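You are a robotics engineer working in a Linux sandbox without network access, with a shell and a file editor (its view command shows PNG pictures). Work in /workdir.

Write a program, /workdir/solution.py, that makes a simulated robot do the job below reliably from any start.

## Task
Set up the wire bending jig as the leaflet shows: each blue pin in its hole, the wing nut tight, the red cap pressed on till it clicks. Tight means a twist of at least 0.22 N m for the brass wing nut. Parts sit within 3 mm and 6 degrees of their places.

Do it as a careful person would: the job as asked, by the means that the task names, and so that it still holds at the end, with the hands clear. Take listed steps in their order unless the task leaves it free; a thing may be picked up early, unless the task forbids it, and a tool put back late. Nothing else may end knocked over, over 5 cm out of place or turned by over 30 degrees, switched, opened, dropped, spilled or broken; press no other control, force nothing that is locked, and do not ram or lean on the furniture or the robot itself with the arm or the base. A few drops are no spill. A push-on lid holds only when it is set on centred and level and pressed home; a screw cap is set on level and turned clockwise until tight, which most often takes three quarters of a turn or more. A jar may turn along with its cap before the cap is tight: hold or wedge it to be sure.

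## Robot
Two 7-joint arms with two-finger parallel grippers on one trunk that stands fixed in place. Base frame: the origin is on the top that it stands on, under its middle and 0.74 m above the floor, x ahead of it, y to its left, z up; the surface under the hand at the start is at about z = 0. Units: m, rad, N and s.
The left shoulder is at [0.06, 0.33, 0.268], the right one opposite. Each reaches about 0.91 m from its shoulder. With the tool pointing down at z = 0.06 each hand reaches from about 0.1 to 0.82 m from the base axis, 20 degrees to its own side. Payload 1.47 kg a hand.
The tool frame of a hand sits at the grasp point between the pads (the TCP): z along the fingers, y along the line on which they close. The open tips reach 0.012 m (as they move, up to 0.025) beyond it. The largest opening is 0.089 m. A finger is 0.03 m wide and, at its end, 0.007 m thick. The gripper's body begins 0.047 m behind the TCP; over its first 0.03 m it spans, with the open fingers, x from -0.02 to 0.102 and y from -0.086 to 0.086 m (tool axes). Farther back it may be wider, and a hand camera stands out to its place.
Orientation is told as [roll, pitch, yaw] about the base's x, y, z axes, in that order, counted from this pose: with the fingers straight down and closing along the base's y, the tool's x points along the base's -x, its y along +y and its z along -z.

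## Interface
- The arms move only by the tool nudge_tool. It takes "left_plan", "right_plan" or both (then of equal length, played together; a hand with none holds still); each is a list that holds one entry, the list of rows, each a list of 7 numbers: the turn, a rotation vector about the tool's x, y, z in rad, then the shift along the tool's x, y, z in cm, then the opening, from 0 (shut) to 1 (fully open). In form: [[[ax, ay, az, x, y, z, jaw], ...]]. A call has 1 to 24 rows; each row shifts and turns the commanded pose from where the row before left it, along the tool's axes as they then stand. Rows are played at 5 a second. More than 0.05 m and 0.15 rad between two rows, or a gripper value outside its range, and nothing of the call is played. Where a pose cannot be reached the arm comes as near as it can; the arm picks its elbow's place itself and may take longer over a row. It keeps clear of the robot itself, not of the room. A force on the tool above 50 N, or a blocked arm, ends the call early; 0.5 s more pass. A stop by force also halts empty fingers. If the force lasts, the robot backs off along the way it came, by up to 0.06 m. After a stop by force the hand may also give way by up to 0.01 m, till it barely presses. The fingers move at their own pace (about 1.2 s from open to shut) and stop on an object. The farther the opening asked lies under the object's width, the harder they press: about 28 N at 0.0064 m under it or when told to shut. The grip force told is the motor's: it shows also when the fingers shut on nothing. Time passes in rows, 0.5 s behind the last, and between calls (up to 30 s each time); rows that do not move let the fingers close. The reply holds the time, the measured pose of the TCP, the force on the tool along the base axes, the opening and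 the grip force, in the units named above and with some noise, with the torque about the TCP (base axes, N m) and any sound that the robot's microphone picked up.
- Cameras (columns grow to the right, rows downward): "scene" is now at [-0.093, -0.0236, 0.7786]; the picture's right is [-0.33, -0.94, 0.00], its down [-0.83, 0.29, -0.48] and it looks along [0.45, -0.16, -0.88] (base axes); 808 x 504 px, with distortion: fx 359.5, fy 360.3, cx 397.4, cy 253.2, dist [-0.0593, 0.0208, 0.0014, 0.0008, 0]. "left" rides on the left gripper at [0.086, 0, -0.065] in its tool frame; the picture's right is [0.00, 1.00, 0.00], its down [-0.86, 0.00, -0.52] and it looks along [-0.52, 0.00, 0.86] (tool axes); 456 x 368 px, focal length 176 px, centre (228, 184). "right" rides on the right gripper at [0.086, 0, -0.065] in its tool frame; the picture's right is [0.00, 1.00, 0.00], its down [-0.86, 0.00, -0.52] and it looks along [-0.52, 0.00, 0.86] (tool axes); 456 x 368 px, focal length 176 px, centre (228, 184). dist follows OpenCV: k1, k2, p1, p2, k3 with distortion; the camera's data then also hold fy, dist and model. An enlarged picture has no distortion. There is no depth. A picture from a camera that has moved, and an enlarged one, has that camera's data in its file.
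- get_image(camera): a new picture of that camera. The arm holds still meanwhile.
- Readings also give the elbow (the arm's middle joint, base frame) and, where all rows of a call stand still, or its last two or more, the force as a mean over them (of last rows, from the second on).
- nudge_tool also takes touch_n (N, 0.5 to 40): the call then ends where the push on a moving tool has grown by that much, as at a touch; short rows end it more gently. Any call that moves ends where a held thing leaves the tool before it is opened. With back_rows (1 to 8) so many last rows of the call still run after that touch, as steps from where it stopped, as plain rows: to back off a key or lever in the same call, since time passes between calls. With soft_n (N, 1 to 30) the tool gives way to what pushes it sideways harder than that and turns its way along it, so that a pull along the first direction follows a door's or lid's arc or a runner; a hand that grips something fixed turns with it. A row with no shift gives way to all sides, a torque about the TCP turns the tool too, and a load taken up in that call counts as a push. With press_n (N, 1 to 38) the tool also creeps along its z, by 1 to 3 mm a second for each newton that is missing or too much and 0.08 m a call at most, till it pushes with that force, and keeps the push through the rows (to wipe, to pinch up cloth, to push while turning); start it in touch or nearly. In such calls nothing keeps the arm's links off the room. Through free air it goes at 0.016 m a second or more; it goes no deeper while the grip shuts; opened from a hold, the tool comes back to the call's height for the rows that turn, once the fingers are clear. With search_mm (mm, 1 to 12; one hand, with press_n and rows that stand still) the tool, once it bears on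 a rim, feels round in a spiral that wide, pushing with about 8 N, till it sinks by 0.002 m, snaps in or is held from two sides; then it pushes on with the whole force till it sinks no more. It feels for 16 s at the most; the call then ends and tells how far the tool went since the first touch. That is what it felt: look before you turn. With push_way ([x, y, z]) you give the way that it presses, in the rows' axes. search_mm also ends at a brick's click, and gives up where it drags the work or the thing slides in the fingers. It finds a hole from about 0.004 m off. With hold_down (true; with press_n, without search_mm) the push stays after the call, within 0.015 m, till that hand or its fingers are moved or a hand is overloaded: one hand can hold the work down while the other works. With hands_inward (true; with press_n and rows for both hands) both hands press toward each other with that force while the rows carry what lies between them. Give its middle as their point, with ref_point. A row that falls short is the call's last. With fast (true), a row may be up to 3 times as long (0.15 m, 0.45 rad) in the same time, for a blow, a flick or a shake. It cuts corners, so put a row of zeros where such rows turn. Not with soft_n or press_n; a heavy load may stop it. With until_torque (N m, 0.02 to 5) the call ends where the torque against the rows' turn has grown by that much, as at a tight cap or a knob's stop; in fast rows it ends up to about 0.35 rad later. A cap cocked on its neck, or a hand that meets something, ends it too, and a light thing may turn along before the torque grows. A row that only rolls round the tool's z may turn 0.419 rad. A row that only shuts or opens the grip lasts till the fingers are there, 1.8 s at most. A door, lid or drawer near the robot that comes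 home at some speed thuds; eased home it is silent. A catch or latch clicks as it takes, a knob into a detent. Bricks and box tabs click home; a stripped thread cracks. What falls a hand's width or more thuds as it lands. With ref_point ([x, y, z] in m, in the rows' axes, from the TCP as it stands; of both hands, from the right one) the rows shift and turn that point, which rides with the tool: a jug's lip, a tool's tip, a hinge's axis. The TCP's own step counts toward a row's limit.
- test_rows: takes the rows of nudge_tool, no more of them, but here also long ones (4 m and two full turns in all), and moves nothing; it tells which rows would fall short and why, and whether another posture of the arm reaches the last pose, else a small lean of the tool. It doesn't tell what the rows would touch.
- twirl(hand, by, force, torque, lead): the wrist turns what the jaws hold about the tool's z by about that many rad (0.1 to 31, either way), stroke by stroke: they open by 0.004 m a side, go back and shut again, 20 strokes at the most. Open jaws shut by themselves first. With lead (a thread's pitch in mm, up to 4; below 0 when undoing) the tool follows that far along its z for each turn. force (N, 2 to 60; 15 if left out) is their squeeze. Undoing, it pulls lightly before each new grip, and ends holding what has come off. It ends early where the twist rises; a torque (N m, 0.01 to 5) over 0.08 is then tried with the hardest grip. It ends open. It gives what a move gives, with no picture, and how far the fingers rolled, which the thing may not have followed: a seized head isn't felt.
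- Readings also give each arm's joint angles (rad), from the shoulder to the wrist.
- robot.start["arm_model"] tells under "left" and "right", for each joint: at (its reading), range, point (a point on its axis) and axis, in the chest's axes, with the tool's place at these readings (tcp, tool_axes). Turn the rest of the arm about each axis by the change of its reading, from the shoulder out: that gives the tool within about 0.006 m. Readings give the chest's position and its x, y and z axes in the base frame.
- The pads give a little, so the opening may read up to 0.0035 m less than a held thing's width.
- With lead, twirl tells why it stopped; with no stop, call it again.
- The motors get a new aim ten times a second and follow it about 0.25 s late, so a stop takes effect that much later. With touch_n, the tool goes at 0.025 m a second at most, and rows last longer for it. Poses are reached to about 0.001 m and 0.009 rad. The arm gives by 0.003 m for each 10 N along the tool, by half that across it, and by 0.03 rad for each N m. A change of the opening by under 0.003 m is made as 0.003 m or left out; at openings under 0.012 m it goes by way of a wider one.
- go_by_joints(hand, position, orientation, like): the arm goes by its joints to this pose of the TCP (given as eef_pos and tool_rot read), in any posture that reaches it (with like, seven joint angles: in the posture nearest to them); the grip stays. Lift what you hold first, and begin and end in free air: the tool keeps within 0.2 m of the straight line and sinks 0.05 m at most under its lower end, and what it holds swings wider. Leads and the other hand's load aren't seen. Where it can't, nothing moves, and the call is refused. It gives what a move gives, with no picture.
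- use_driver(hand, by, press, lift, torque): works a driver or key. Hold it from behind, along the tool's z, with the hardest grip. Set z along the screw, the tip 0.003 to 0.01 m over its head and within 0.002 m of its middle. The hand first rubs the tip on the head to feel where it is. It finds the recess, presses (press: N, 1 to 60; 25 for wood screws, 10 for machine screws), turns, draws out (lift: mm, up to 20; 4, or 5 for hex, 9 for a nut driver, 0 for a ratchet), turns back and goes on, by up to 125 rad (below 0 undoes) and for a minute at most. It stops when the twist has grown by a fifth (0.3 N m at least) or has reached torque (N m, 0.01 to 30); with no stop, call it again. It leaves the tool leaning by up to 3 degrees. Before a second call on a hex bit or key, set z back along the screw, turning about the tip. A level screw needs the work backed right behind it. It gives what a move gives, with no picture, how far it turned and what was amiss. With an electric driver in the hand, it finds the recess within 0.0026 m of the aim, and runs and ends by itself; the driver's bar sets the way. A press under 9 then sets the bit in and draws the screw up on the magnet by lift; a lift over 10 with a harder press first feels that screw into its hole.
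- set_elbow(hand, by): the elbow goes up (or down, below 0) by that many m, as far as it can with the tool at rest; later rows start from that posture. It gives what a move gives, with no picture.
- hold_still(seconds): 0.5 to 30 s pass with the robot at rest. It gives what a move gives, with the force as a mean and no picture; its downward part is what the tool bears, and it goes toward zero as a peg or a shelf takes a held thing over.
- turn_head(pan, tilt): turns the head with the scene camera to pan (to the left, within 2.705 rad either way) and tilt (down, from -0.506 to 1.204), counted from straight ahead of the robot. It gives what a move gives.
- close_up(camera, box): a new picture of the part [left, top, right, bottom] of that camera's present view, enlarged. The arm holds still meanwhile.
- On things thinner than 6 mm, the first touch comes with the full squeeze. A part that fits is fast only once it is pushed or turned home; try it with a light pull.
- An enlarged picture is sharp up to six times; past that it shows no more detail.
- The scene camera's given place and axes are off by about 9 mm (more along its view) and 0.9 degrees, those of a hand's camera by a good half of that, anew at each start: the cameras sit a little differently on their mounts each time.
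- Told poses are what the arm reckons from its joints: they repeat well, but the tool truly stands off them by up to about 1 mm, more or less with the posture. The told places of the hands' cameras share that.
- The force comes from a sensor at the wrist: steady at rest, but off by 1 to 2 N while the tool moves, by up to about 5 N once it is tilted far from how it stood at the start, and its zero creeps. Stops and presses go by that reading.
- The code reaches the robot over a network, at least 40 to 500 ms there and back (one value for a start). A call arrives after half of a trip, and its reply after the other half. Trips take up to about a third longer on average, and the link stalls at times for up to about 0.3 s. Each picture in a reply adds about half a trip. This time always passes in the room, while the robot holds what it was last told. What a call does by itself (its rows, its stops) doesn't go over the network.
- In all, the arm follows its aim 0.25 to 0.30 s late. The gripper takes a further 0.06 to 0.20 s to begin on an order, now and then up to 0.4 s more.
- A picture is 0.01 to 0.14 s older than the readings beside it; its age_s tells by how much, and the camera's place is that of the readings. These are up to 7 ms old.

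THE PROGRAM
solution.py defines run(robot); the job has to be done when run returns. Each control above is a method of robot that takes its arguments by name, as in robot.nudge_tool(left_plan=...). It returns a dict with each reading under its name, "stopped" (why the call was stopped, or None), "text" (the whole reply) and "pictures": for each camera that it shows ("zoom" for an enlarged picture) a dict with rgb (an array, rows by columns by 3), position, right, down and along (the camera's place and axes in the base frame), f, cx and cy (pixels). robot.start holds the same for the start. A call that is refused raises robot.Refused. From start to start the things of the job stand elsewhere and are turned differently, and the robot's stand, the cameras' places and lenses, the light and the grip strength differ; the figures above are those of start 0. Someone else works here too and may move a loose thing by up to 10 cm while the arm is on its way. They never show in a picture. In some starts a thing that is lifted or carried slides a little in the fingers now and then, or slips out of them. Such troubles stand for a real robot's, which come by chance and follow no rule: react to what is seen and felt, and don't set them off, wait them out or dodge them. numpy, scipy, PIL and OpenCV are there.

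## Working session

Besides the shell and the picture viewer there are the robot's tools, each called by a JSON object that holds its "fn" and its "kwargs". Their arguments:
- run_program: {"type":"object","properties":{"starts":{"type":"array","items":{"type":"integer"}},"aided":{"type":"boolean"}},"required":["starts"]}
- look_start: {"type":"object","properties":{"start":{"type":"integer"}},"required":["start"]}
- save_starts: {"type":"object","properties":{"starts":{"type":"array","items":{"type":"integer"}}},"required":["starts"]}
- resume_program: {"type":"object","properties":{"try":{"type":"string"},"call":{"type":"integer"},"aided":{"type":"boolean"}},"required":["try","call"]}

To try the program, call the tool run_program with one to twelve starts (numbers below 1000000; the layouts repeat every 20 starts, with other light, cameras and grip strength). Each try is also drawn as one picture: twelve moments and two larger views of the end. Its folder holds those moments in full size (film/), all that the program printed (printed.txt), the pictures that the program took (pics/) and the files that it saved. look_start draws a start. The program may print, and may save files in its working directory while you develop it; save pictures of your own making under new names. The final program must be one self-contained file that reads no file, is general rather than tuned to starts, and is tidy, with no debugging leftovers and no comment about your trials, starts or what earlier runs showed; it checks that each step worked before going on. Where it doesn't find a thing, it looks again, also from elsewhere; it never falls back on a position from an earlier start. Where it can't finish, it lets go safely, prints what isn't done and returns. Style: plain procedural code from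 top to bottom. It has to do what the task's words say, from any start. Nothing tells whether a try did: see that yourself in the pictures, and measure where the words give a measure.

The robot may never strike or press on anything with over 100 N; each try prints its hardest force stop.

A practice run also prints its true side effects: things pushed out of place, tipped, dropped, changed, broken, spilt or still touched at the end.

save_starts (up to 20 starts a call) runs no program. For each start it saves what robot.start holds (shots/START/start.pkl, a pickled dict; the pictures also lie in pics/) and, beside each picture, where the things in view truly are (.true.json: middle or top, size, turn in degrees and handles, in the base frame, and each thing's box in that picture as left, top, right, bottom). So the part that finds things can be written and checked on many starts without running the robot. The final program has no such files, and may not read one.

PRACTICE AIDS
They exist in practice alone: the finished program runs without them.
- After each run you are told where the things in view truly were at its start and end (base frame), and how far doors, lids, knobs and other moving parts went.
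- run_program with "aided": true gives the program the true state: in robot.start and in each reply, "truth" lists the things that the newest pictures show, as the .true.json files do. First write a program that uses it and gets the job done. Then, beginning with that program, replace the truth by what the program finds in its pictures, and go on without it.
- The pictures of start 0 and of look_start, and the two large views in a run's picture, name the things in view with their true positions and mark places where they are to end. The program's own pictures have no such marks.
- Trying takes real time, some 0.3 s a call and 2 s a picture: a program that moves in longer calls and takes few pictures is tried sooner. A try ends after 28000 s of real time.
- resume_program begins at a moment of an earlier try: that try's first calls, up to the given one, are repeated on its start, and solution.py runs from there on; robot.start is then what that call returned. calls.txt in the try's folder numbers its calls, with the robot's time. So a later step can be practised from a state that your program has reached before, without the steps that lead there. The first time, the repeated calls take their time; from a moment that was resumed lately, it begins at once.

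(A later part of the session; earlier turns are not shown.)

{"fn": "run_program", "kwargs": {"starts": [160,162,164,167,169,171,173,175,177,178,179,161]}}

```text
start 160: the program ran to its end; ended at 1422 s after 832 calls; force stops 0; side effects: none; picture: runs/037_start160/film.png
truly, at the start (base frame, m): blue forming pin middle [0.409, 0.278, 0.034], turned 177.0 degrees; blue forming pin middle [0.376, 0.265, 0.034], turned -137.0 degrees; blue forming pin middle [0.392, 0.191, 0.034], turned -89.0 degrees; blue forming pin middle [0.495, 0.1, 0.034], turned 132.0 degrees; blue forming pin middle [0.45, 0.065, 0.034], turned -90.0 degrees; large black former middle [0.341, 0.151, 0.022], turned 65.0 degrees; large black former middle [0.225, -0.142, 0.022], turned -179.0 degrees; small brass former middle [0.27, -0.029, 0.022], turned -11.0 degrees; yellow stop block middle [0.197, 0.134, 0.015], turned 177.0 degrees; green clamp bar middle [0.207, -0.333, 0.014], turned -131.0 degrees; white pivot collar middle [0.355, -0.287, 0.019], turned 41.0 degrees; bending lever middle [0.45, -0.395, 0.028], turned 0.0 degrees; brass wing nut middle [0.203, -0.425, 0.01], turned 54.0 degrees; red pivot cap middle [0.234, -0.484, 0.022], turned -48.0 degrees; bending jig leaflet middle [0.631, -0.103, 0.133], turned -90.0 degrees; drilled jig plate middle [0.385, -0.12, 0.041], turned -90.0 degrees
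truly, at the end (base frame, m): blue forming pin middle [0.355, -0.12, 0.04], turned 121.0 degrees; blue forming pin middle [0.385, -0.15, 0.04], turned 140.0 degrees; blue forming pin middle [0.445, -0.09, 0.04], turned 77.0 degrees; blue forming pin middle [0.415, -0.06, 0.04], turned -39.0 degrees; blue forming pin middle [0.415, -0.12, 0.04], turned 122.0 degrees; large black former middle [0.416, -0.12, 0.044], turned 68.0 degrees; large black former middle [0.355, -0.12, 0.044], turned 149.0 degrees; small brass former middle [0.385, -0.15, 0.044], turned -121.0 degrees; yellow stop block middle [0.4, -0.03, 0.039], turned 90.0 degrees; green clamp bar middle [0.325, -0.074, 0.037], turned -90.0 degrees; white pivot collar middle [0.435, -0.2, 0.041], turned 39.0 degrees; bending lever middle [0.359, -0.2, 0.052], turned -90.0 degrees; brass wing nut middle [0.325, -0.06, 0.059], turned 154.0 degrees; red pivot cap middle [0.435, -0.2, 0.066], turned 10.0 degrees
The right hand has lost the bar.
The right hand has lost the nut.
The right hand has lost the nut.
The left hand has lost the nut.
The wing nut is down and resists a twist of 0.3 N m.
The right hand has lost the black former.
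The cap has clicked on.
The jig is set up as the leaflet shows.

start 162: the program ran to its end; ended at 1411 s after 772 calls; force stops 1, the hardest at 50 N; side effects: none; picture: runs/037_start162/film.png
truly, at the start (base frame, m): blue forming pin middle [0.471, 0.283, 0.02], turned -167.0 degrees; blue forming pin middle [0.45, 0.421, 0.034], turned -37.0 degrees; blue forming pin middle [0.332, 0.445, 0.034], turned -156.0 degrees; blue forming pin middle [0.36, 0.174, 0.034], turned -115.0 degrees; blue forming pin middle [0.464, 0.019, 0.034], turned 56.0 degrees; large black former middle [0.312, 0.203, 0.022], turned -119.0 degrees; large black former middle [0.202, 0.182, 0.022], turned -70.0 degrees; small brass former middle [0.193, 0.235, 0.022], turned 73.0 degrees; yellow stop block middle [0.12, 0.231, 0.015], turned 60.0 degrees; green clamp bar middle [0.182, -0.217, 0.024], turned 102.0 degrees; white pivot collar middle [0.168, -0.11, 0.019], turned 174.0 degrees; bending lever middle [0.4, -0.245, 0.028], turned 0.0 degrees; brass wing nut middle [0.14, -0.191, 0.008], turned 179.0 degrees; red pivot cap middle [0.276, -0.36, 0.022], turned 173.0 degrees; bending jig leaflet middle [0.595, 0.03, 0.133], turned -90.0 degrees; drilled jig plate middle [0.335, 0.03, 0.041], turned -90.0 degrees
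truly, at the end (base frame, m): blue forming pin middle [0.305, 0.03, 0.04], turned 131.0 degrees; blue forming pin middle [0.335, 0.0, 0.04], turned 79.0 degrees; blue forming pin middle [0.395, 0.06, 0.04], turned 66.0 degrees; blue forming pin middle [0.365, 0.09, 0.04], turned 41.0 degrees; blue forming pin middle [0.365, 0.03, 0.04], turned -178.0 degrees; large black former middle [0.365, 0.03, 0.044], turned -126.0 degrees; large black former middle [0.305, 0.031, 0.044], turned -111.0 degrees; small brass former middle [0.335, 0.001, 0.044], turned -16.0 degrees; yellow stop block middle [0.35, 0.12, 0.039], turned -90.0 degrees; green clamp bar middle [0.274, 0.076, 0.037], turned -89.0 degrees; white pivot collar middle [0.385, -0.05, 0.041], turned 174.0 degrees; bending lever middle [0.309, -0.05, 0.052], turned -90.0 degrees; brass wing nut middle [0.275, 0.09, 0.059], turned -8.0 degrees; red pivot cap middle [0.385, -0.05, 0.066], turned -135.0 degrees; orange work t-shirt middle [0.304, 0.608, 0.04], its own corners (two of the hem, then the upper outer ends) [[0.306, 0.726, 0.007], [0.315, 0.59, 0.001], [0.197, 0.707, 0.005], [0.37, 0.687, 0.001]], the middle of its top edge [0.284, 0.48, 0.01], 13% lying open
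The right hand has lost the nut.
The wing nut is down and resists a twist of 0.3 N m.
The cap has clicked on.
The jig is set up as the leaflet shows.

start 164: the program ran to its end; ended at 1389 s after 785 calls; force stops 1, the hardest at 50 N; side effects: none; picture: runs/037_start164/film.png
truly, at the start (base frame, m): blue forming pin middle [0.492, 0.295, 0.034], turned -110.0 degrees; blue forming pin middle [0.505, 0.36, 0.034], turned -56.0 degrees; blue forming pin middle [0.484, 0.397, 0.034], turned 134.0 degrees; blue forming pin middle [0.536, 0.162, 0.017], turned -163.0 degrees; blue forming pin middle [0.484, 0.143, 0.034], turned -2.0 degrees; large black former middle [0.179, 0.201, 0.008], turned 93.0 degrees; large black former middle [0.199, 0.351, 0.015], turned -87.0 degrees; small brass former middle [0.182, 0.007, 0.008], turned 43.0 degrees; yellow stop block middle [0.226, 0.289, 0.029], turned 119.0 degrees; green clamp bar middle [0.258, -0.29, 0.022], turned 29.0 degrees; white pivot collar middle [0.319, -0.318, 0.019], turned -39.0 degrees; bending lever middle [0.45, -0.245, 0.028], turned 0.0 degrees; brass wing nut middle [0.206, -0.209, 0.011], turned 135.0 degrees; red pivot cap middle [0.193, -0.149, 0.008], turned -54.0 degrees; drilled jig plate middle [0.385, 0.03, 0.041], turned -90.0 degrees; bending jig work board middle [0.365, 0.03, 0.014], turned -90.0 degrees
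truly, at the end (base frame, m): blue forming pin middle [0.445, 0.06, 0.04], turned 62.0 degrees; blue forming pin middle [0.415, 0.09, 0.04], turned -70.0 degrees; blue forming pin middle [0.415, 0.03, 0.04], turned -82.0 degrees; blue forming pin middle [0.385, 0.0, 0.04], turned -34.0 degrees; blue forming pin middle [0.355, 0.03, 0.04], turned 99.0 degrees; large black former middle [0.415, 0.03, 0.044], turned -71.0 degrees; large black former middle [0.355, 0.03, 0.044], turned 44.0 degrees; small brass former middle [0.385, 0.0, 0.044], turned 7.0 degrees; yellow stop block middle [0.4, 0.12, 0.039], turned 90.0 degrees; green clamp bar middle [0.325, 0.076, 0.037], turned -90.0 degrees; white pivot collar middle [0.435, -0.05, 0.041], turned -150.0 degrees; bending lever middle [0.36, -0.05, 0.052], turned -90.0 degrees; brass wing nut middle [0.325, 0.09, 0.059], turned -12.0 degrees; red pivot cap middle [0.435, -0.05, 0.066], turned -50.0 degrees
The left hand has lost the bar.
The right hand has lost the nut.
The wing nut is down and resists a twist of 0.3 N m.
The left hand has lost the pin.
The cap has clicked on.
The jig is set up as the leaflet shows.

start 167: the program ran to its end; ended at 1321 s after 662 calls; force stops 0; side effects: none; picture: runs/037_start167/film.png
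truly, at the start (base frame, m): blue forming pin middle [0.412, 0.291, 0.034], turned 50.0 degrees; blue forming pin middle [0.42, 0.402, 0.034], turned 37.0 degrees; blue forming pin middle [0.527, 0.393, 0.02], turned -59.0 degrees; blue forming pin middle [0.526, 0.015, 0.02], turned 80.0 degrees; blue forming pin middle [0.507, 0.059, 0.034], turned 135.0 degrees; large black former middle [0.313, 0.366, 0.022], turned 25.0 degrees; large black former middle [0.329, 0.277, 0.022], turned -22.0 degrees; small brass former middle [0.178, 0.15, 0.008], turned -156.0 degrees; yellow stop block middle [0.24, 0.349, 0.03], turned 43.0 degrees; green clamp bar middle [0.205, -0.19, 0.014], turned -144.0 degrees; white pivot collar middle [0.236, -0.131, 0.019], turned -23.0 degrees; bending lever middle [0.45, -0.245, 0.028], turned 0.0 degrees; brass wing nut middle [0.249, -0.267, 0.022], turned 10.0 degrees; red pivot cap middle [0.352, -0.204, 0.022], turned -119.0 degrees; drilled jig plate middle [0.385, 0.03, 0.041], turned -90.0 degrees; bending jig work board middle [0.365, 0.03, 0.014], turned -90.0 degrees
truly, at the end (base frame, m): blue forming pin middle [0.445, 0.06, 0.04], turned 17.0 degrees; blue forming pin middle [0.355, 0.03, 0.04], turned -77.0 degrees; blue forming pin middle [0.415, 0.09, 0.04], turned -27.0 degrees; blue forming pin middle [0.385, 0.0, 0.04], turned -73.0 degrees; blue forming pin middle [0.415, 0.03, 0.04], turned -56.0 degrees; large black former middle [0.355, 0.03, 0.044], turned -27.0 degrees; large black former middle [0.416, 0.03, 0.044], turned -134.0 degrees; small brass former middle [0.386, 0.001, 0.044], turned -108.0 degrees; yellow stop block middle [0.4, 0.12, 0.039], turned 90.0 degrees; green clamp bar middle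 [0.325, 0.076, 0.037], turned -90.0 degrees; white pivot collar middle [0.435, -0.05, 0.041], turned 71.0 degrees; bending lever middle [0.359, -0.05, 0.052], turned -90.0 degrees; brass wing nut middle [0.325, 0.09, 0.059], turned -8.0 degrees; red pivot cap middle [0.435, -0.05, 0.066], turned -99.0 degrees
The wing nut is down and resists a twist of 0.3 N m.
The right hand has lost the collar.
The cap has clicked on.
The jig is set up as the leaflet shows.

start 169: the program ran to its end; ended at 1229 s after 680 calls; force stops 0; side effects: none; picture: runs/037_start169/film.png
truly, at the start (base frame, m): blue forming pin middle [0.537, 0.37, 0.006], turned 90.0 degrees; blue forming pin middle [0.4, 0.351, 0.034], turned 28.0 degrees; blue forming pin middle [0.486, 0.356, 0.034], turned -169.0 degrees; blue forming pin middle [0.507, 0.244, 0.034], turned -115.0 degrees; blue forming pin middle [0.486, 0.179, 0.034], turned 85.0 degrees; large black former middle [0.276, 0.224, 0.022], turned 59.0 degrees; large black former middle [0.187, 0.117, 0.008], turned -173.0 degrees; small brass former middle [0.309, 0.429, 0.022], turned 178.0 degrees; yellow stop block middle [0.173, 0.189, 0.015], turned -103.0 degrees; green clamp bar middle [0.211, -0.278, 0.016], turned -22.0 degrees; white pivot collar middle [0.325, -0.114, 0.019], turned 117.0 degrees; bending lever middle [0.45, -0.245, 0.028], turned 0.0 degrees; brass wing nut middle [0.193, -0.199, 0.008], turned -110.0 degrees; red pivot cap middle [0.307, -0.189, 0.022], turned -48.0 degrees; drilled jig plate middle [0.385, 0.03, 0.041], turned -90.0 degrees; bending jig work board middle [0.365, 0.03, 0.014], turned -90.0 degrees
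truly, at the end (base frame, m): blue forming pin middle [0.355, 0.03, 0.04], turned -61.0 degrees; blue forming pin middle [0.415, 0.03, 0.04], turned 156.0 degrees; blue forming pin middle [0.415, 0.09, 0.04], turned -96.0 degrees; blue forming pin middle [0.385, 0.0, 0.04], turned -13.0 degrees; blue forming pin middle [0.445, 0.06, 0.04], turned -60.0 degrees; large black former middle [0.356, 0.03, 0.044], turned 38.0 degrees; large black former middle [0.416, 0.03, 0.044], turned 100.0 degrees; small brass former middle [0.386, 0.0, 0.044], turned 58.0 degrees; yellow stop block middle [0.4, 0.12, 0.039], turned -90.0 degrees; green clamp bar middle [0.325, 0.076, 0.037], turned -90.0 degrees; white pivot collar middle [0.435, -0.05, 0.041], turned -46.0 degrees; bending lever middle [0.36, -0.05, 0.052], turned -89.0 degrees; brass wing nut middle [0.325, 0.09, 0.059], turned -13.0 degrees; red pivot cap middle [0.435, -0.05, 0.066], turned 143.0 degrees
The wing nut is down and resists a twist of 0.3 N m.
The left hand has lost the black former.
The cap has clicked on.
The jig is set up as the leaflet shows.

start 171: the program ran to its end; ended at 1200 s after 694 calls; force stops 0; side effects: none; picture: runs/037_start171/film.png
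truly, at the start (base frame, m): blue forming pin middle [0.497, 0.233, 0.034], turned 61.0 degrees; blue forming pin middle [0.49, 0.314, 0.034], turned 40.0 degrees; blue forming pin middle [0.376, 0.067, 0.034], turned 99.0 degrees; blue forming pin middle [0.409, 0.151, 0.034], turned 150.0 degrees; blue forming pin middle [0.493, -0.145, 0.034], turned -56.0 degrees; large black former middle [0.357, 0.22, 0.022], turned -91.0 degrees; large black former middle [0.24, -0.071, 0.022], turned -126.0 degrees; small brass former middle [0.256, 0.298, 0.022], turned -141.0 degrees; yellow stop block middle [0.183, 0.241, 0.015], turned 89.0 degrees; green clamp bar middle [0.237, -0.274, 0.022], turned 75.0 degrees; white pivot collar middle [0.348, -0.379, 0.019], turned 105.0 degrees; bending lever middle [0.45, -0.345, 0.028], turned 0.0 degrees; brass wing nut middle [0.177, -0.327, 0.008], turned -68.0 degrees; red pivot cap middle [0.314, -0.253, 0.022], turned -60.0 degrees; drilled jig plate middle [0.385, -0.07, 0.041], turned -90.0 degrees; bending jig work board middle [0.365, -0.07, 0.014], turned -90.0 degrees
truly, at the end (base frame, m): blue forming pin middle [0.415, -0.07, 0.04], turned -146.0 degrees; blue forming pin middle [0.355, -0.07, 0.04], turned -14.0 degrees; blue forming pin middle [0.445, -0.04, 0.04], turned 106.0 degrees; blue forming pin middle [0.415, -0.01, 0.04], turned 43.0 degrees; blue forming pin middle [0.385, -0.1, 0.04], turned -72.0 degrees; large black former middle [0.415, -0.07, 0.044], turned 152.0 degrees; large black former middle [0.355, -0.07, 0.044], turned 151.0 degrees; small brass former middle [0.385, -0.099, 0.044], turned 167.0 degrees; yellow stop block middle [0.4, 0.02, 0.039], turned 90.0 degrees; green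 clamp bar middle [0.325, -0.024, 0.037], turned -90.0 degrees; white pivot collar middle [0.435, -0.149, 0.041], turned 89.0 degrees; bending lever middle [0.359, -0.15, 0.052], turned -90.0 degrees; brass wing nut middle [0.325, -0.01, 0.059], turned 172.0 degrees; red pivot cap middle [0.435, -0.15, 0.066], turned 163.0 degrees
The wing nut is down and resists a twist of 0.3 N m.
The right hand has lost the black former.
The cap has clicked on.
The jig is set up as the leaflet shows.

start 173: the program ran to its end; ended at 1320 s after 741 calls; force stops 0; side effects: none; picture: runs/037_start173/film.png
truly, at the start (base frame, m): blue forming pin middle [0.497, 0.307, 0.034], turned -18.0 degrees; blue forming pin middle [0.44, 0.438, 0.034], turned -103.0 degrees; blue forming pin middle [0.386, 0.354, 0.034], turned 116.0 degrees; blue forming pin middle [0.535, 0.004, 0.013], turned -26.0 degrees; blue forming pin middle [0.415, 0.183, 0.034], turned -161.0 degrees; large black former middle [0.266, 0.093, 0.022], turned -114.0 degrees; large black former middle [0.352, 0.219, 0.022], turned 147.0 degrees; small brass former middle [0.182, 0.239, 0.008], turned -17.0 degrees; yellow stop block middle [0.354, 0.392, 0.029], turned 77.0 degrees; green clamp bar middle [0.227, -0.246, 0.022], turned -68.0 degrees; white pivot collar middle [0.37, -0.219, 0.019], turned 81.0 degrees; bending lever middle [0.45, -0.245, 0.028], turned 0.0 degrees; brass wing nut middle [0.174, -0.308, 0.008], turned -103.0 degrees; red pivot cap middle [0.226, -0.099, 0.022], turned -97.0 degrees; drilled jig plate middle [0.385, 0.03, 0.041], turned -90.0 degrees; bending jig leaflet middle [0.645, 0.03, 0.133], turned -90.0 degrees
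truly, at the end (base frame, m): blue forming pin middle [0.356, 0.03, 0.04], turned 150.0 degrees; blue forming pin middle [0.415, 0.03, 0.04], turned -79.0 degrees; blue forming pin middle [0.445, 0.06, 0.04], turned 5.0 degrees; blue forming pin middle [0.385, 0.0, 0.04], turned 124.0 degrees; blue forming pin middle [0.416, 0.09, 0.04], turned 80.0 degrees; large black former middle [0.356, 0.03, 0.044], turned -165.0 degrees; large black former middle [0.416, 0.03, 0.044], turned -155.0 degrees; small brass former middle [0.386, 0.001, 0.044], turned 26.0 degrees; yellow stop block middle [0.401, 0.12, 0.039], turned 90.0 degrees; green clamp bar middle [0.326, 0.076, 0.037], turned -90.0 degrees; white pivot collar middle [0.435, -0.05, 0.041], turned 16.0 degrees; bending lever middle [0.36, -0.05, 0.052], turned -90.0 degrees; brass wing nut middle [0.325, 0.09, 0.059], turned -13.0 degrees; red pivot cap middle [0.435, -0.05, 0.066], turned 176.0 degrees
The left hand has lost the bar.
The wing nut is down and resists a twist of 0.3 N m.
The left hand has lost the pin.
The cap has clicked on.
The jig is set up as the leaflet shows.

start 175: the program ran to its end; ended at 1298 s after 661 calls; force stops 0; side effects: none; picture: runs/037_start175/film.png
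truly, at the start (base frame, m): blue forming pin middle [0.537, 0.252, 0.006], turned 87.0 degrees; blue forming pin middle [0.456, 0.303, 0.034], turned -60.0 degrees; blue forming pin middle [0.482, 0.208, 0.034], turned -100.0 degrees; blue forming pin middle [0.514, 0.107, 0.034], turned -78.0 degrees; blue forming pin middle [0.437, 0.03, 0.034], turned -105.0 degrees; large black former middle [0.339, 0.036, 0.022], turned -123.0 degrees; large black former middle [0.357, 0.218, 0.022], turned -96.0 degrees; small brass former middle [0.222, -0.141, 0.022], turned 115.0 degrees; yellow stop block middle [0.268, 0.1, 0.03], turned -48.0 degrees; green clamp bar middle [0.157, -0.345, 0.008], turned -80.0 degrees; white pivot collar middle [0.363, -0.483, 0.019], turned 19.0 degrees; bending lever middle [0.45, -0.395, 0.028], turned 0.0 degrees; brass wing nut middle [0.198, -0.424, 0.008], turned -150.0 degrees; red pivot cap middle [0.261, -0.524, 0.022], turned 28.0 degrees; drilled jig plate middle [0.385, -0.12, 0.041], turned -90.0 degrees; bending jig work board middle [0.365, -0.12, 0.014], turned -90.0 degrees
truly, at the end (base frame, m): blue forming pin middle [0.355, -0.12, 0.04], turned -28.0 degrees; blue forming pin middle [0.415, -0.12, 0.04], turned -112.0 degrees; blue forming pin middle [0.415, -0.06, 0.04], turned 55.0 degrees; blue forming pin middle [0.385, -0.15, 0.04], turned -101.0 degrees; blue forming pin middle [0.445, -0.09, 0.04], turned 50.0 degrees; large black former middle [0.355, -0.12, 0.044], turned 120.0 degrees; large black former middle [0.416, -0.12, 0.044], turned -21.0 degrees; small brass former middle [0.385, -0.149, 0.044], turned -42.0 degrees; yellow stop block middle [0.4, -0.03, 0.039], turned -90.0 degrees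; green clamp bar middle [0.325, -0.074, 0.037], turned -89.0 degrees; white pivot collar middle [0.435, -0.2, 0.041], turned -91.0 degrees; bending lever middle [0.359, -0.199, 0.052], turned -90.0 degrees; brass wing nut middle [0.325, -0.06, 0.059], turned 57.0 degrees; red pivot cap middle [0.435, -0.2, 0.066], turned 52.0 degrees
The wing nut is down and resists a twist of 0.3 N m.
The cap has clicked on.
The jig is set up as the leaflet shows.

start 177: the program ran to its end; ended at 1528 s after 763 calls; force stops 0; side effects: none; picture: runs/037_start177/film.png
truly, at the start (base frame, m): blue forming pin middle [0.384, 0.303, 0.034], turned -135.0 degrees; blue forming pin middle [0.375, 0.193, 0.034], turned -137.0 degrees; blue forming pin middle [0.41, 0.405, 0.034], turned 26.0 degrees; blue forming pin middle [0.422, 0.216, 0.034], turned 112.0 degrees; blue forming pin middle [0.535, 0.118, 0.013], turned -74.0 degrees; large black former middle [0.205, 0.361, 0.016], turned 57.0 degrees; large black former middle [0.256, 0.13, 0.022], turned 1.0 degrees; small brass former middle [0.19, 0.266, 0.008], turned -129.0 degrees; yellow stop block middle [0.299, 0.238, 0.029], turned 126.0 degrees; green clamp bar middle [0.188, -0.275, 0.009], turned -20.0 degrees; white pivot collar middle [0.19, -0.144, 0.005], turned 151.0 degrees; bending lever middle [0.45, -0.245, 0.028], turned 0.0 degrees; brass wing nut middle [0.294, -0.252, 0.022], turned 93.0 degrees; red pivot cap middle [0.173, -0.059, 0.008], turned 30.0 degrees; drilled jig plate middle [0.385, 0.03, 0.041], turned -90.0 degrees; bending jig work board middle [0.365, 0.03, 0.014], turned -90.0 degrees
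truly, at the end (base frame, m): blue forming pin middle [0.415, 0.03, 0.04], turned -7.0 degrees; blue forming pin middle [0.445, 0.061, 0.04], turned -161.0 degrees; blue forming pin middle [0.385, 0.0, 0.04], turned -67.0 degrees; blue forming pin middle [0.415, 0.091, 0.04], turned 4.0 degrees; blue forming pin middle [0.355, 0.03, 0.04], turned -78.0 degrees; large black former middle [0.355, 0.031, 0.044], turned 60.0 degrees; large black former middle [0.415, 0.03, 0.044], turned 127.0 degrees; small brass former middle [0.385, 0.0, 0.044], turned -162.0 degrees; yellow stop block middle [0.399, 0.121, 0.039], turned 90.0 degrees; green clamp bar middle [0.324, 0.076, 0.037], turned -90.0 degrees; white pivot collar middle [0.435, -0.049, 0.041], turned 148.0 degrees; bending lever middle [0.36, -0.05, 0.052], turned -89.0 degrees; brass wing nut middle [0.324, 0.09, 0.059], turned -12.0 degrees; red pivot cap middle [0.435, -0.049, 0.066], turned -88.0 degrees
The wing nut is down and resists a twist of 0.3 N m.
The right hand has lost the black former.
The cap has clicked on.
The jig is set up as the leaflet shows.

start 178: the program ran to its end; ended at 1181 s after 684 calls; force stops 0; side effects: none; picture: runs/037_start178/film.png
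truly, at the start (base frame, m): blue forming pin middle [0.355, 0.456, 0.034], turned 53.0 degrees; blue forming pin middle [0.494, 0.434, 0.034], turned 127.0 degrees; blue forming pin middle [0.418, 0.32, 0.034], turned 149.0 degrees; blue forming pin middle [0.541, 0.263, 0.02], turned 116.0 degrees; blue forming pin middle [0.496, 0.175, 0.034], turned 70.0 degrees; large black former middle [0.244, 0.399, 0.022], turned 71.0 degrees; large black former middle [0.2, 0.05, 0.014], turned -118.0 degrees; small brass former middle [0.253, 0.159, 0.022], turned 73.0 degrees; yellow stop block middle [0.328, 0.345, 0.029], turned -96.0 degrees; green clamp bar middle [0.161, -0.279, 0.008], turned 20.0 degrees; white pivot collar middle [0.218, -0.343, 0.019], turned 120.0 degrees; bending lever middle [0.45, -0.245, 0.028], turned 0.0 degrees; brass wing nut middle [0.2, -0.175, 0.01], turned -9.0 degrees; red pivot cap middle [0.409, -0.194, 0.022], turned -76.0 degrees; drilled jig plate middle [0.385, 0.03, 0.041], turned -90.0 degrees; bending jig work board middle [0.365, 0.03, 0.014], turned -90.0 degrees
truly, at the end (base frame, m): blue forming pin middle [0.415, 0.03, 0.04], turned -169.0 degrees; blue forming pin middle [0.355, 0.03, 0.04], turned 70.0 degrees; blue forming pin middle [0.445, 0.06, 0.04], turned 15.0 degrees; blue forming pin middle [0.385, 0.0, 0.04], turned -140.0 degrees; blue forming pin middle [0.415, 0.09, 0.04], turned -108.0 degrees; large black former middle [0.415, 0.03, 0.044], turned 61.0 degrees; large black former middle [0.355, 0.03, 0.044], turned 12.0 degrees; small brass former middle [0.385, 0.0, 0.044], turned 45.0 degrees; yellow stop block middle [0.4, 0.12, 0.039], turned -90.0 degrees; green clamp bar middle [0.325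, 0.076, 0.037], turned -90.0 degrees; white pivot collar middle [0.435, -0.05, 0.041], turned 138.0 degrees; bending lever middle [0.359, -0.05, 0.052], turned -90.0 degrees; brass wing nut middle [0.325, 0.09, 0.059], turned 169.0 degrees; red pivot cap middle [0.435, -0.05, 0.066], turned -13.0 degrees
The left hand has lost the block.
The wing nut is down and resists a twist of 0.3 N m.
The cap has clicked on.
The jig is set up as the leaflet shows.

start 179: the program ran to its end; ended at 1374 s after 651 calls; force stops 0; side effects: none; picture: runs/037_start179/film.png
truly, at the start (base frame, m): blue forming pin middle [0.399, 0.279, 0.034], turned -105.0 degrees; blue forming pin middle [0.376, 0.162, 0.034], turned 97.0 degrees; blue forming pin middle [0.436, 0.445, 0.034], turned -35.0 degrees; blue forming pin middle [0.526, 0.262, 0.02], turned -19.0 degrees; blue forming pin middle [0.479, 0.211, 0.034], turned -90.0 degrees; large black former middle [0.203, 0.239, 0.015], turned -172.0 degrees; large black former middle [0.315, 0.289, 0.022], turned -135.0 degrees; small brass former middle [0.196, 0.299, 0.008], turned -178.0 degrees; yellow stop block middle [0.22, 0.05, 0.029], turned -171.0 degrees; green clamp bar middle [0.294, -0.271, 0.022], turned 138.0 degrees; white pivot collar middle [0.36, -0.348, 0.019], turned 131.0 degrees; bending lever middle [0.45, -0.245, 0.028], turned 0.0 degrees; brass wing nut middle [0.196, -0.279, 0.008], turned -47.0 degrees; red pivot cap middle [0.337, -0.152, 0.022], turned 1.0 degrees; drilled jig plate middle [0.385, 0.03, 0.041], turned -90.0 degrees; bending jig work board middle [0.365, 0.03, 0.014], turned -90.0 degrees
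truly, at the end (base frame, m): blue forming pin middle [0.356, 0.03, 0.04], turned -144.0 degrees; blue forming pin middle [0.445, 0.06, 0.04], turned 153.0 degrees; blue forming pin middle [0.385, 0.0, 0.04], turned 172.0 degrees; blue forming pin middle [0.415, 0.03, 0.04], turned -114.0 degrees; blue forming pin middle [0.416, 0.09, 0.04], turned 56.0 degrees; large black former middle [0.356, 0.031, 0.044], turned -37.0 degrees; large black former middle [0.416, 0.03, 0.044], turned 59.0 degrees; small brass former middle [0.386, 0.0, 0.044], turned -134.0 degrees; yellow stop block middle [0.401, 0.12, 0.039], turned -90.0 degrees; green clamp bar middle [0.326, 0.076, 0.037], turned -90.0 degrees; white pivot collar middle [0.435, -0.05, 0.041], turned 20.0 degrees; bending lever middle [0.359, -0.049, 0.052], turned -90.0 degrees; brass wing nut middle [0.325, 0.09, 0.059], turned -22.0 degrees; red pivot cap middle [0.435, -0.05, 0.066], turned 10.0 degrees
The wing nut is down and resists a twist of 0.3 N m.
The cap has clicked on.
The jig is set up as the leaflet shows.

start 161: the program ran to its end; ended at 1858 s after 925 calls; force stops 0; side effects: none; picture: runs/037_start161/film.png
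truly, at the start (base frame, m): blue forming pin middle [0.44, 0.195, 0.034], turned 92.0 degrees; blue forming pin middle [0.438, 0.233, 0.034], turned 100.0 degrees; blue forming pin middle [0.317, 0.358, 0.034], turned -84.0 degrees; blue forming pin middle [0.463, 0.148, 0.034], turned 75.0 degrees; blue forming pin middle [0.455, -0.136, 0.034], turned -142.0 degrees; large black former middle [0.21, 0.057, 0.022], turned -88.0 degrees; large black former middle [0.211, 0.133, 0.022], turned -127.0 degrees; small brass former middle [0.168, -0.062, 0.022], turned -4.0 degrees; yellow stop block middle [0.27, 0.307, 0.029], turned 175.0 degrees; green clamp bar middle [0.176, -0.285, 0.024], turned -122.0 degrees; white pivot collar middle [0.284, -0.445, 0.019], turned -97.0 degrees; bending lever middle [0.4, -0.345, 0.028], turned 0.0 degrees; brass wing nut middle [0.151, -0.361, 0.01], turned -177.0 degrees; red pivot cap middle [0.29, -0.387, 0.022], turned -38.0 degrees; bending jig leaflet middle [0.594, 0.039, 0.133], turned -92.0 degrees; drilled jig plate middle [0.335, -0.07, 0.041], turned -90.0 degrees
truly, at the end (base frame, m): blue forming pin middle [0.365, -0.01, 0.04], turned -76.0 degrees; blue forming pin middle [0.335, -0.1, 0.04], turned 110.0 degrees; blue forming pin middle [0.395, -0.04, 0.04], turned 110.0 degrees; blue forming pin middle [0.365, -0.07, 0.04], turned 60.0 degrees; blue forming pin middle [0.305, -0.07, 0.04], turned -111.0 degrees; large black former middle [0.305, -0.07, 0.044], turned -179.0 degrees; large black former middle [0.365, -0.069, 0.044], turned 75.0 degrees; small brass former middle [0.335, -0.099, 0.044], turned -129.0 degrees; yellow stop block middle [0.35, 0.02, 0.039], turned -90.0 degrees;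 green clamp bar middle [0.275, -0.024, 0.037], turned -90.0 degrees; white pivot collar middle [0.385, -0.15, 0.041], turned -177.0 degrees; bending lever middle [0.31, -0.15, 0.052], turned -90.0 degrees; brass wing nut middle [0.275, -0.01, 0.059], turned 54.0 degrees; red pivot cap middle [0.385, -0.15, 0.066], turned -3.0 degrees
The left hand has lost the block.
The right hand has lost the bar.
The right hand has lost the nut.
The wing nut is down and resists a twist of 0.3 N m.
The right hand has lost the lever.
The cap has clicked on.
The jig is set up as the leaflet shows.
```

```bash
cd /workdir && ls runs/037_start162 && for s in 162 164; do echo == $s; grep -n -i "force\b.*stop\|above 50\|stopped" runs/037_start$s/calls.txt | head -20; done; head -5 runs/037_start162/calls.txt | cut -c1-300; grep -c "has lost" runs/037_start*/printed.txt
```

```text
calls.txt
film
film.png
pics
printed.txt
solution.py
== 162
== 164
1 2.8 s go_by_joints
2 5.4 s go_by_joints
3 7.9 s go_by_joints
4 11.0 s go_by_joints
5 12.1 s turn_head
runs/037_start160/printed.txt:5
runs/037_start161/printed.txt:4
runs/037_start162/printed.txt:1
runs/037_start164/printed.txt:3
runs/037_start167/printed.txt:1
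runs/037_start169/printed.txt:1
runs/037_start171/printed.txt:1
runs/037_start173/printed.txt:2
runs/037_start175/printed.txt:0
runs/037_start177/printed.txt:1
runs/037_start178/printed.txt:1
runs/037_start179/printed.txt:0
```

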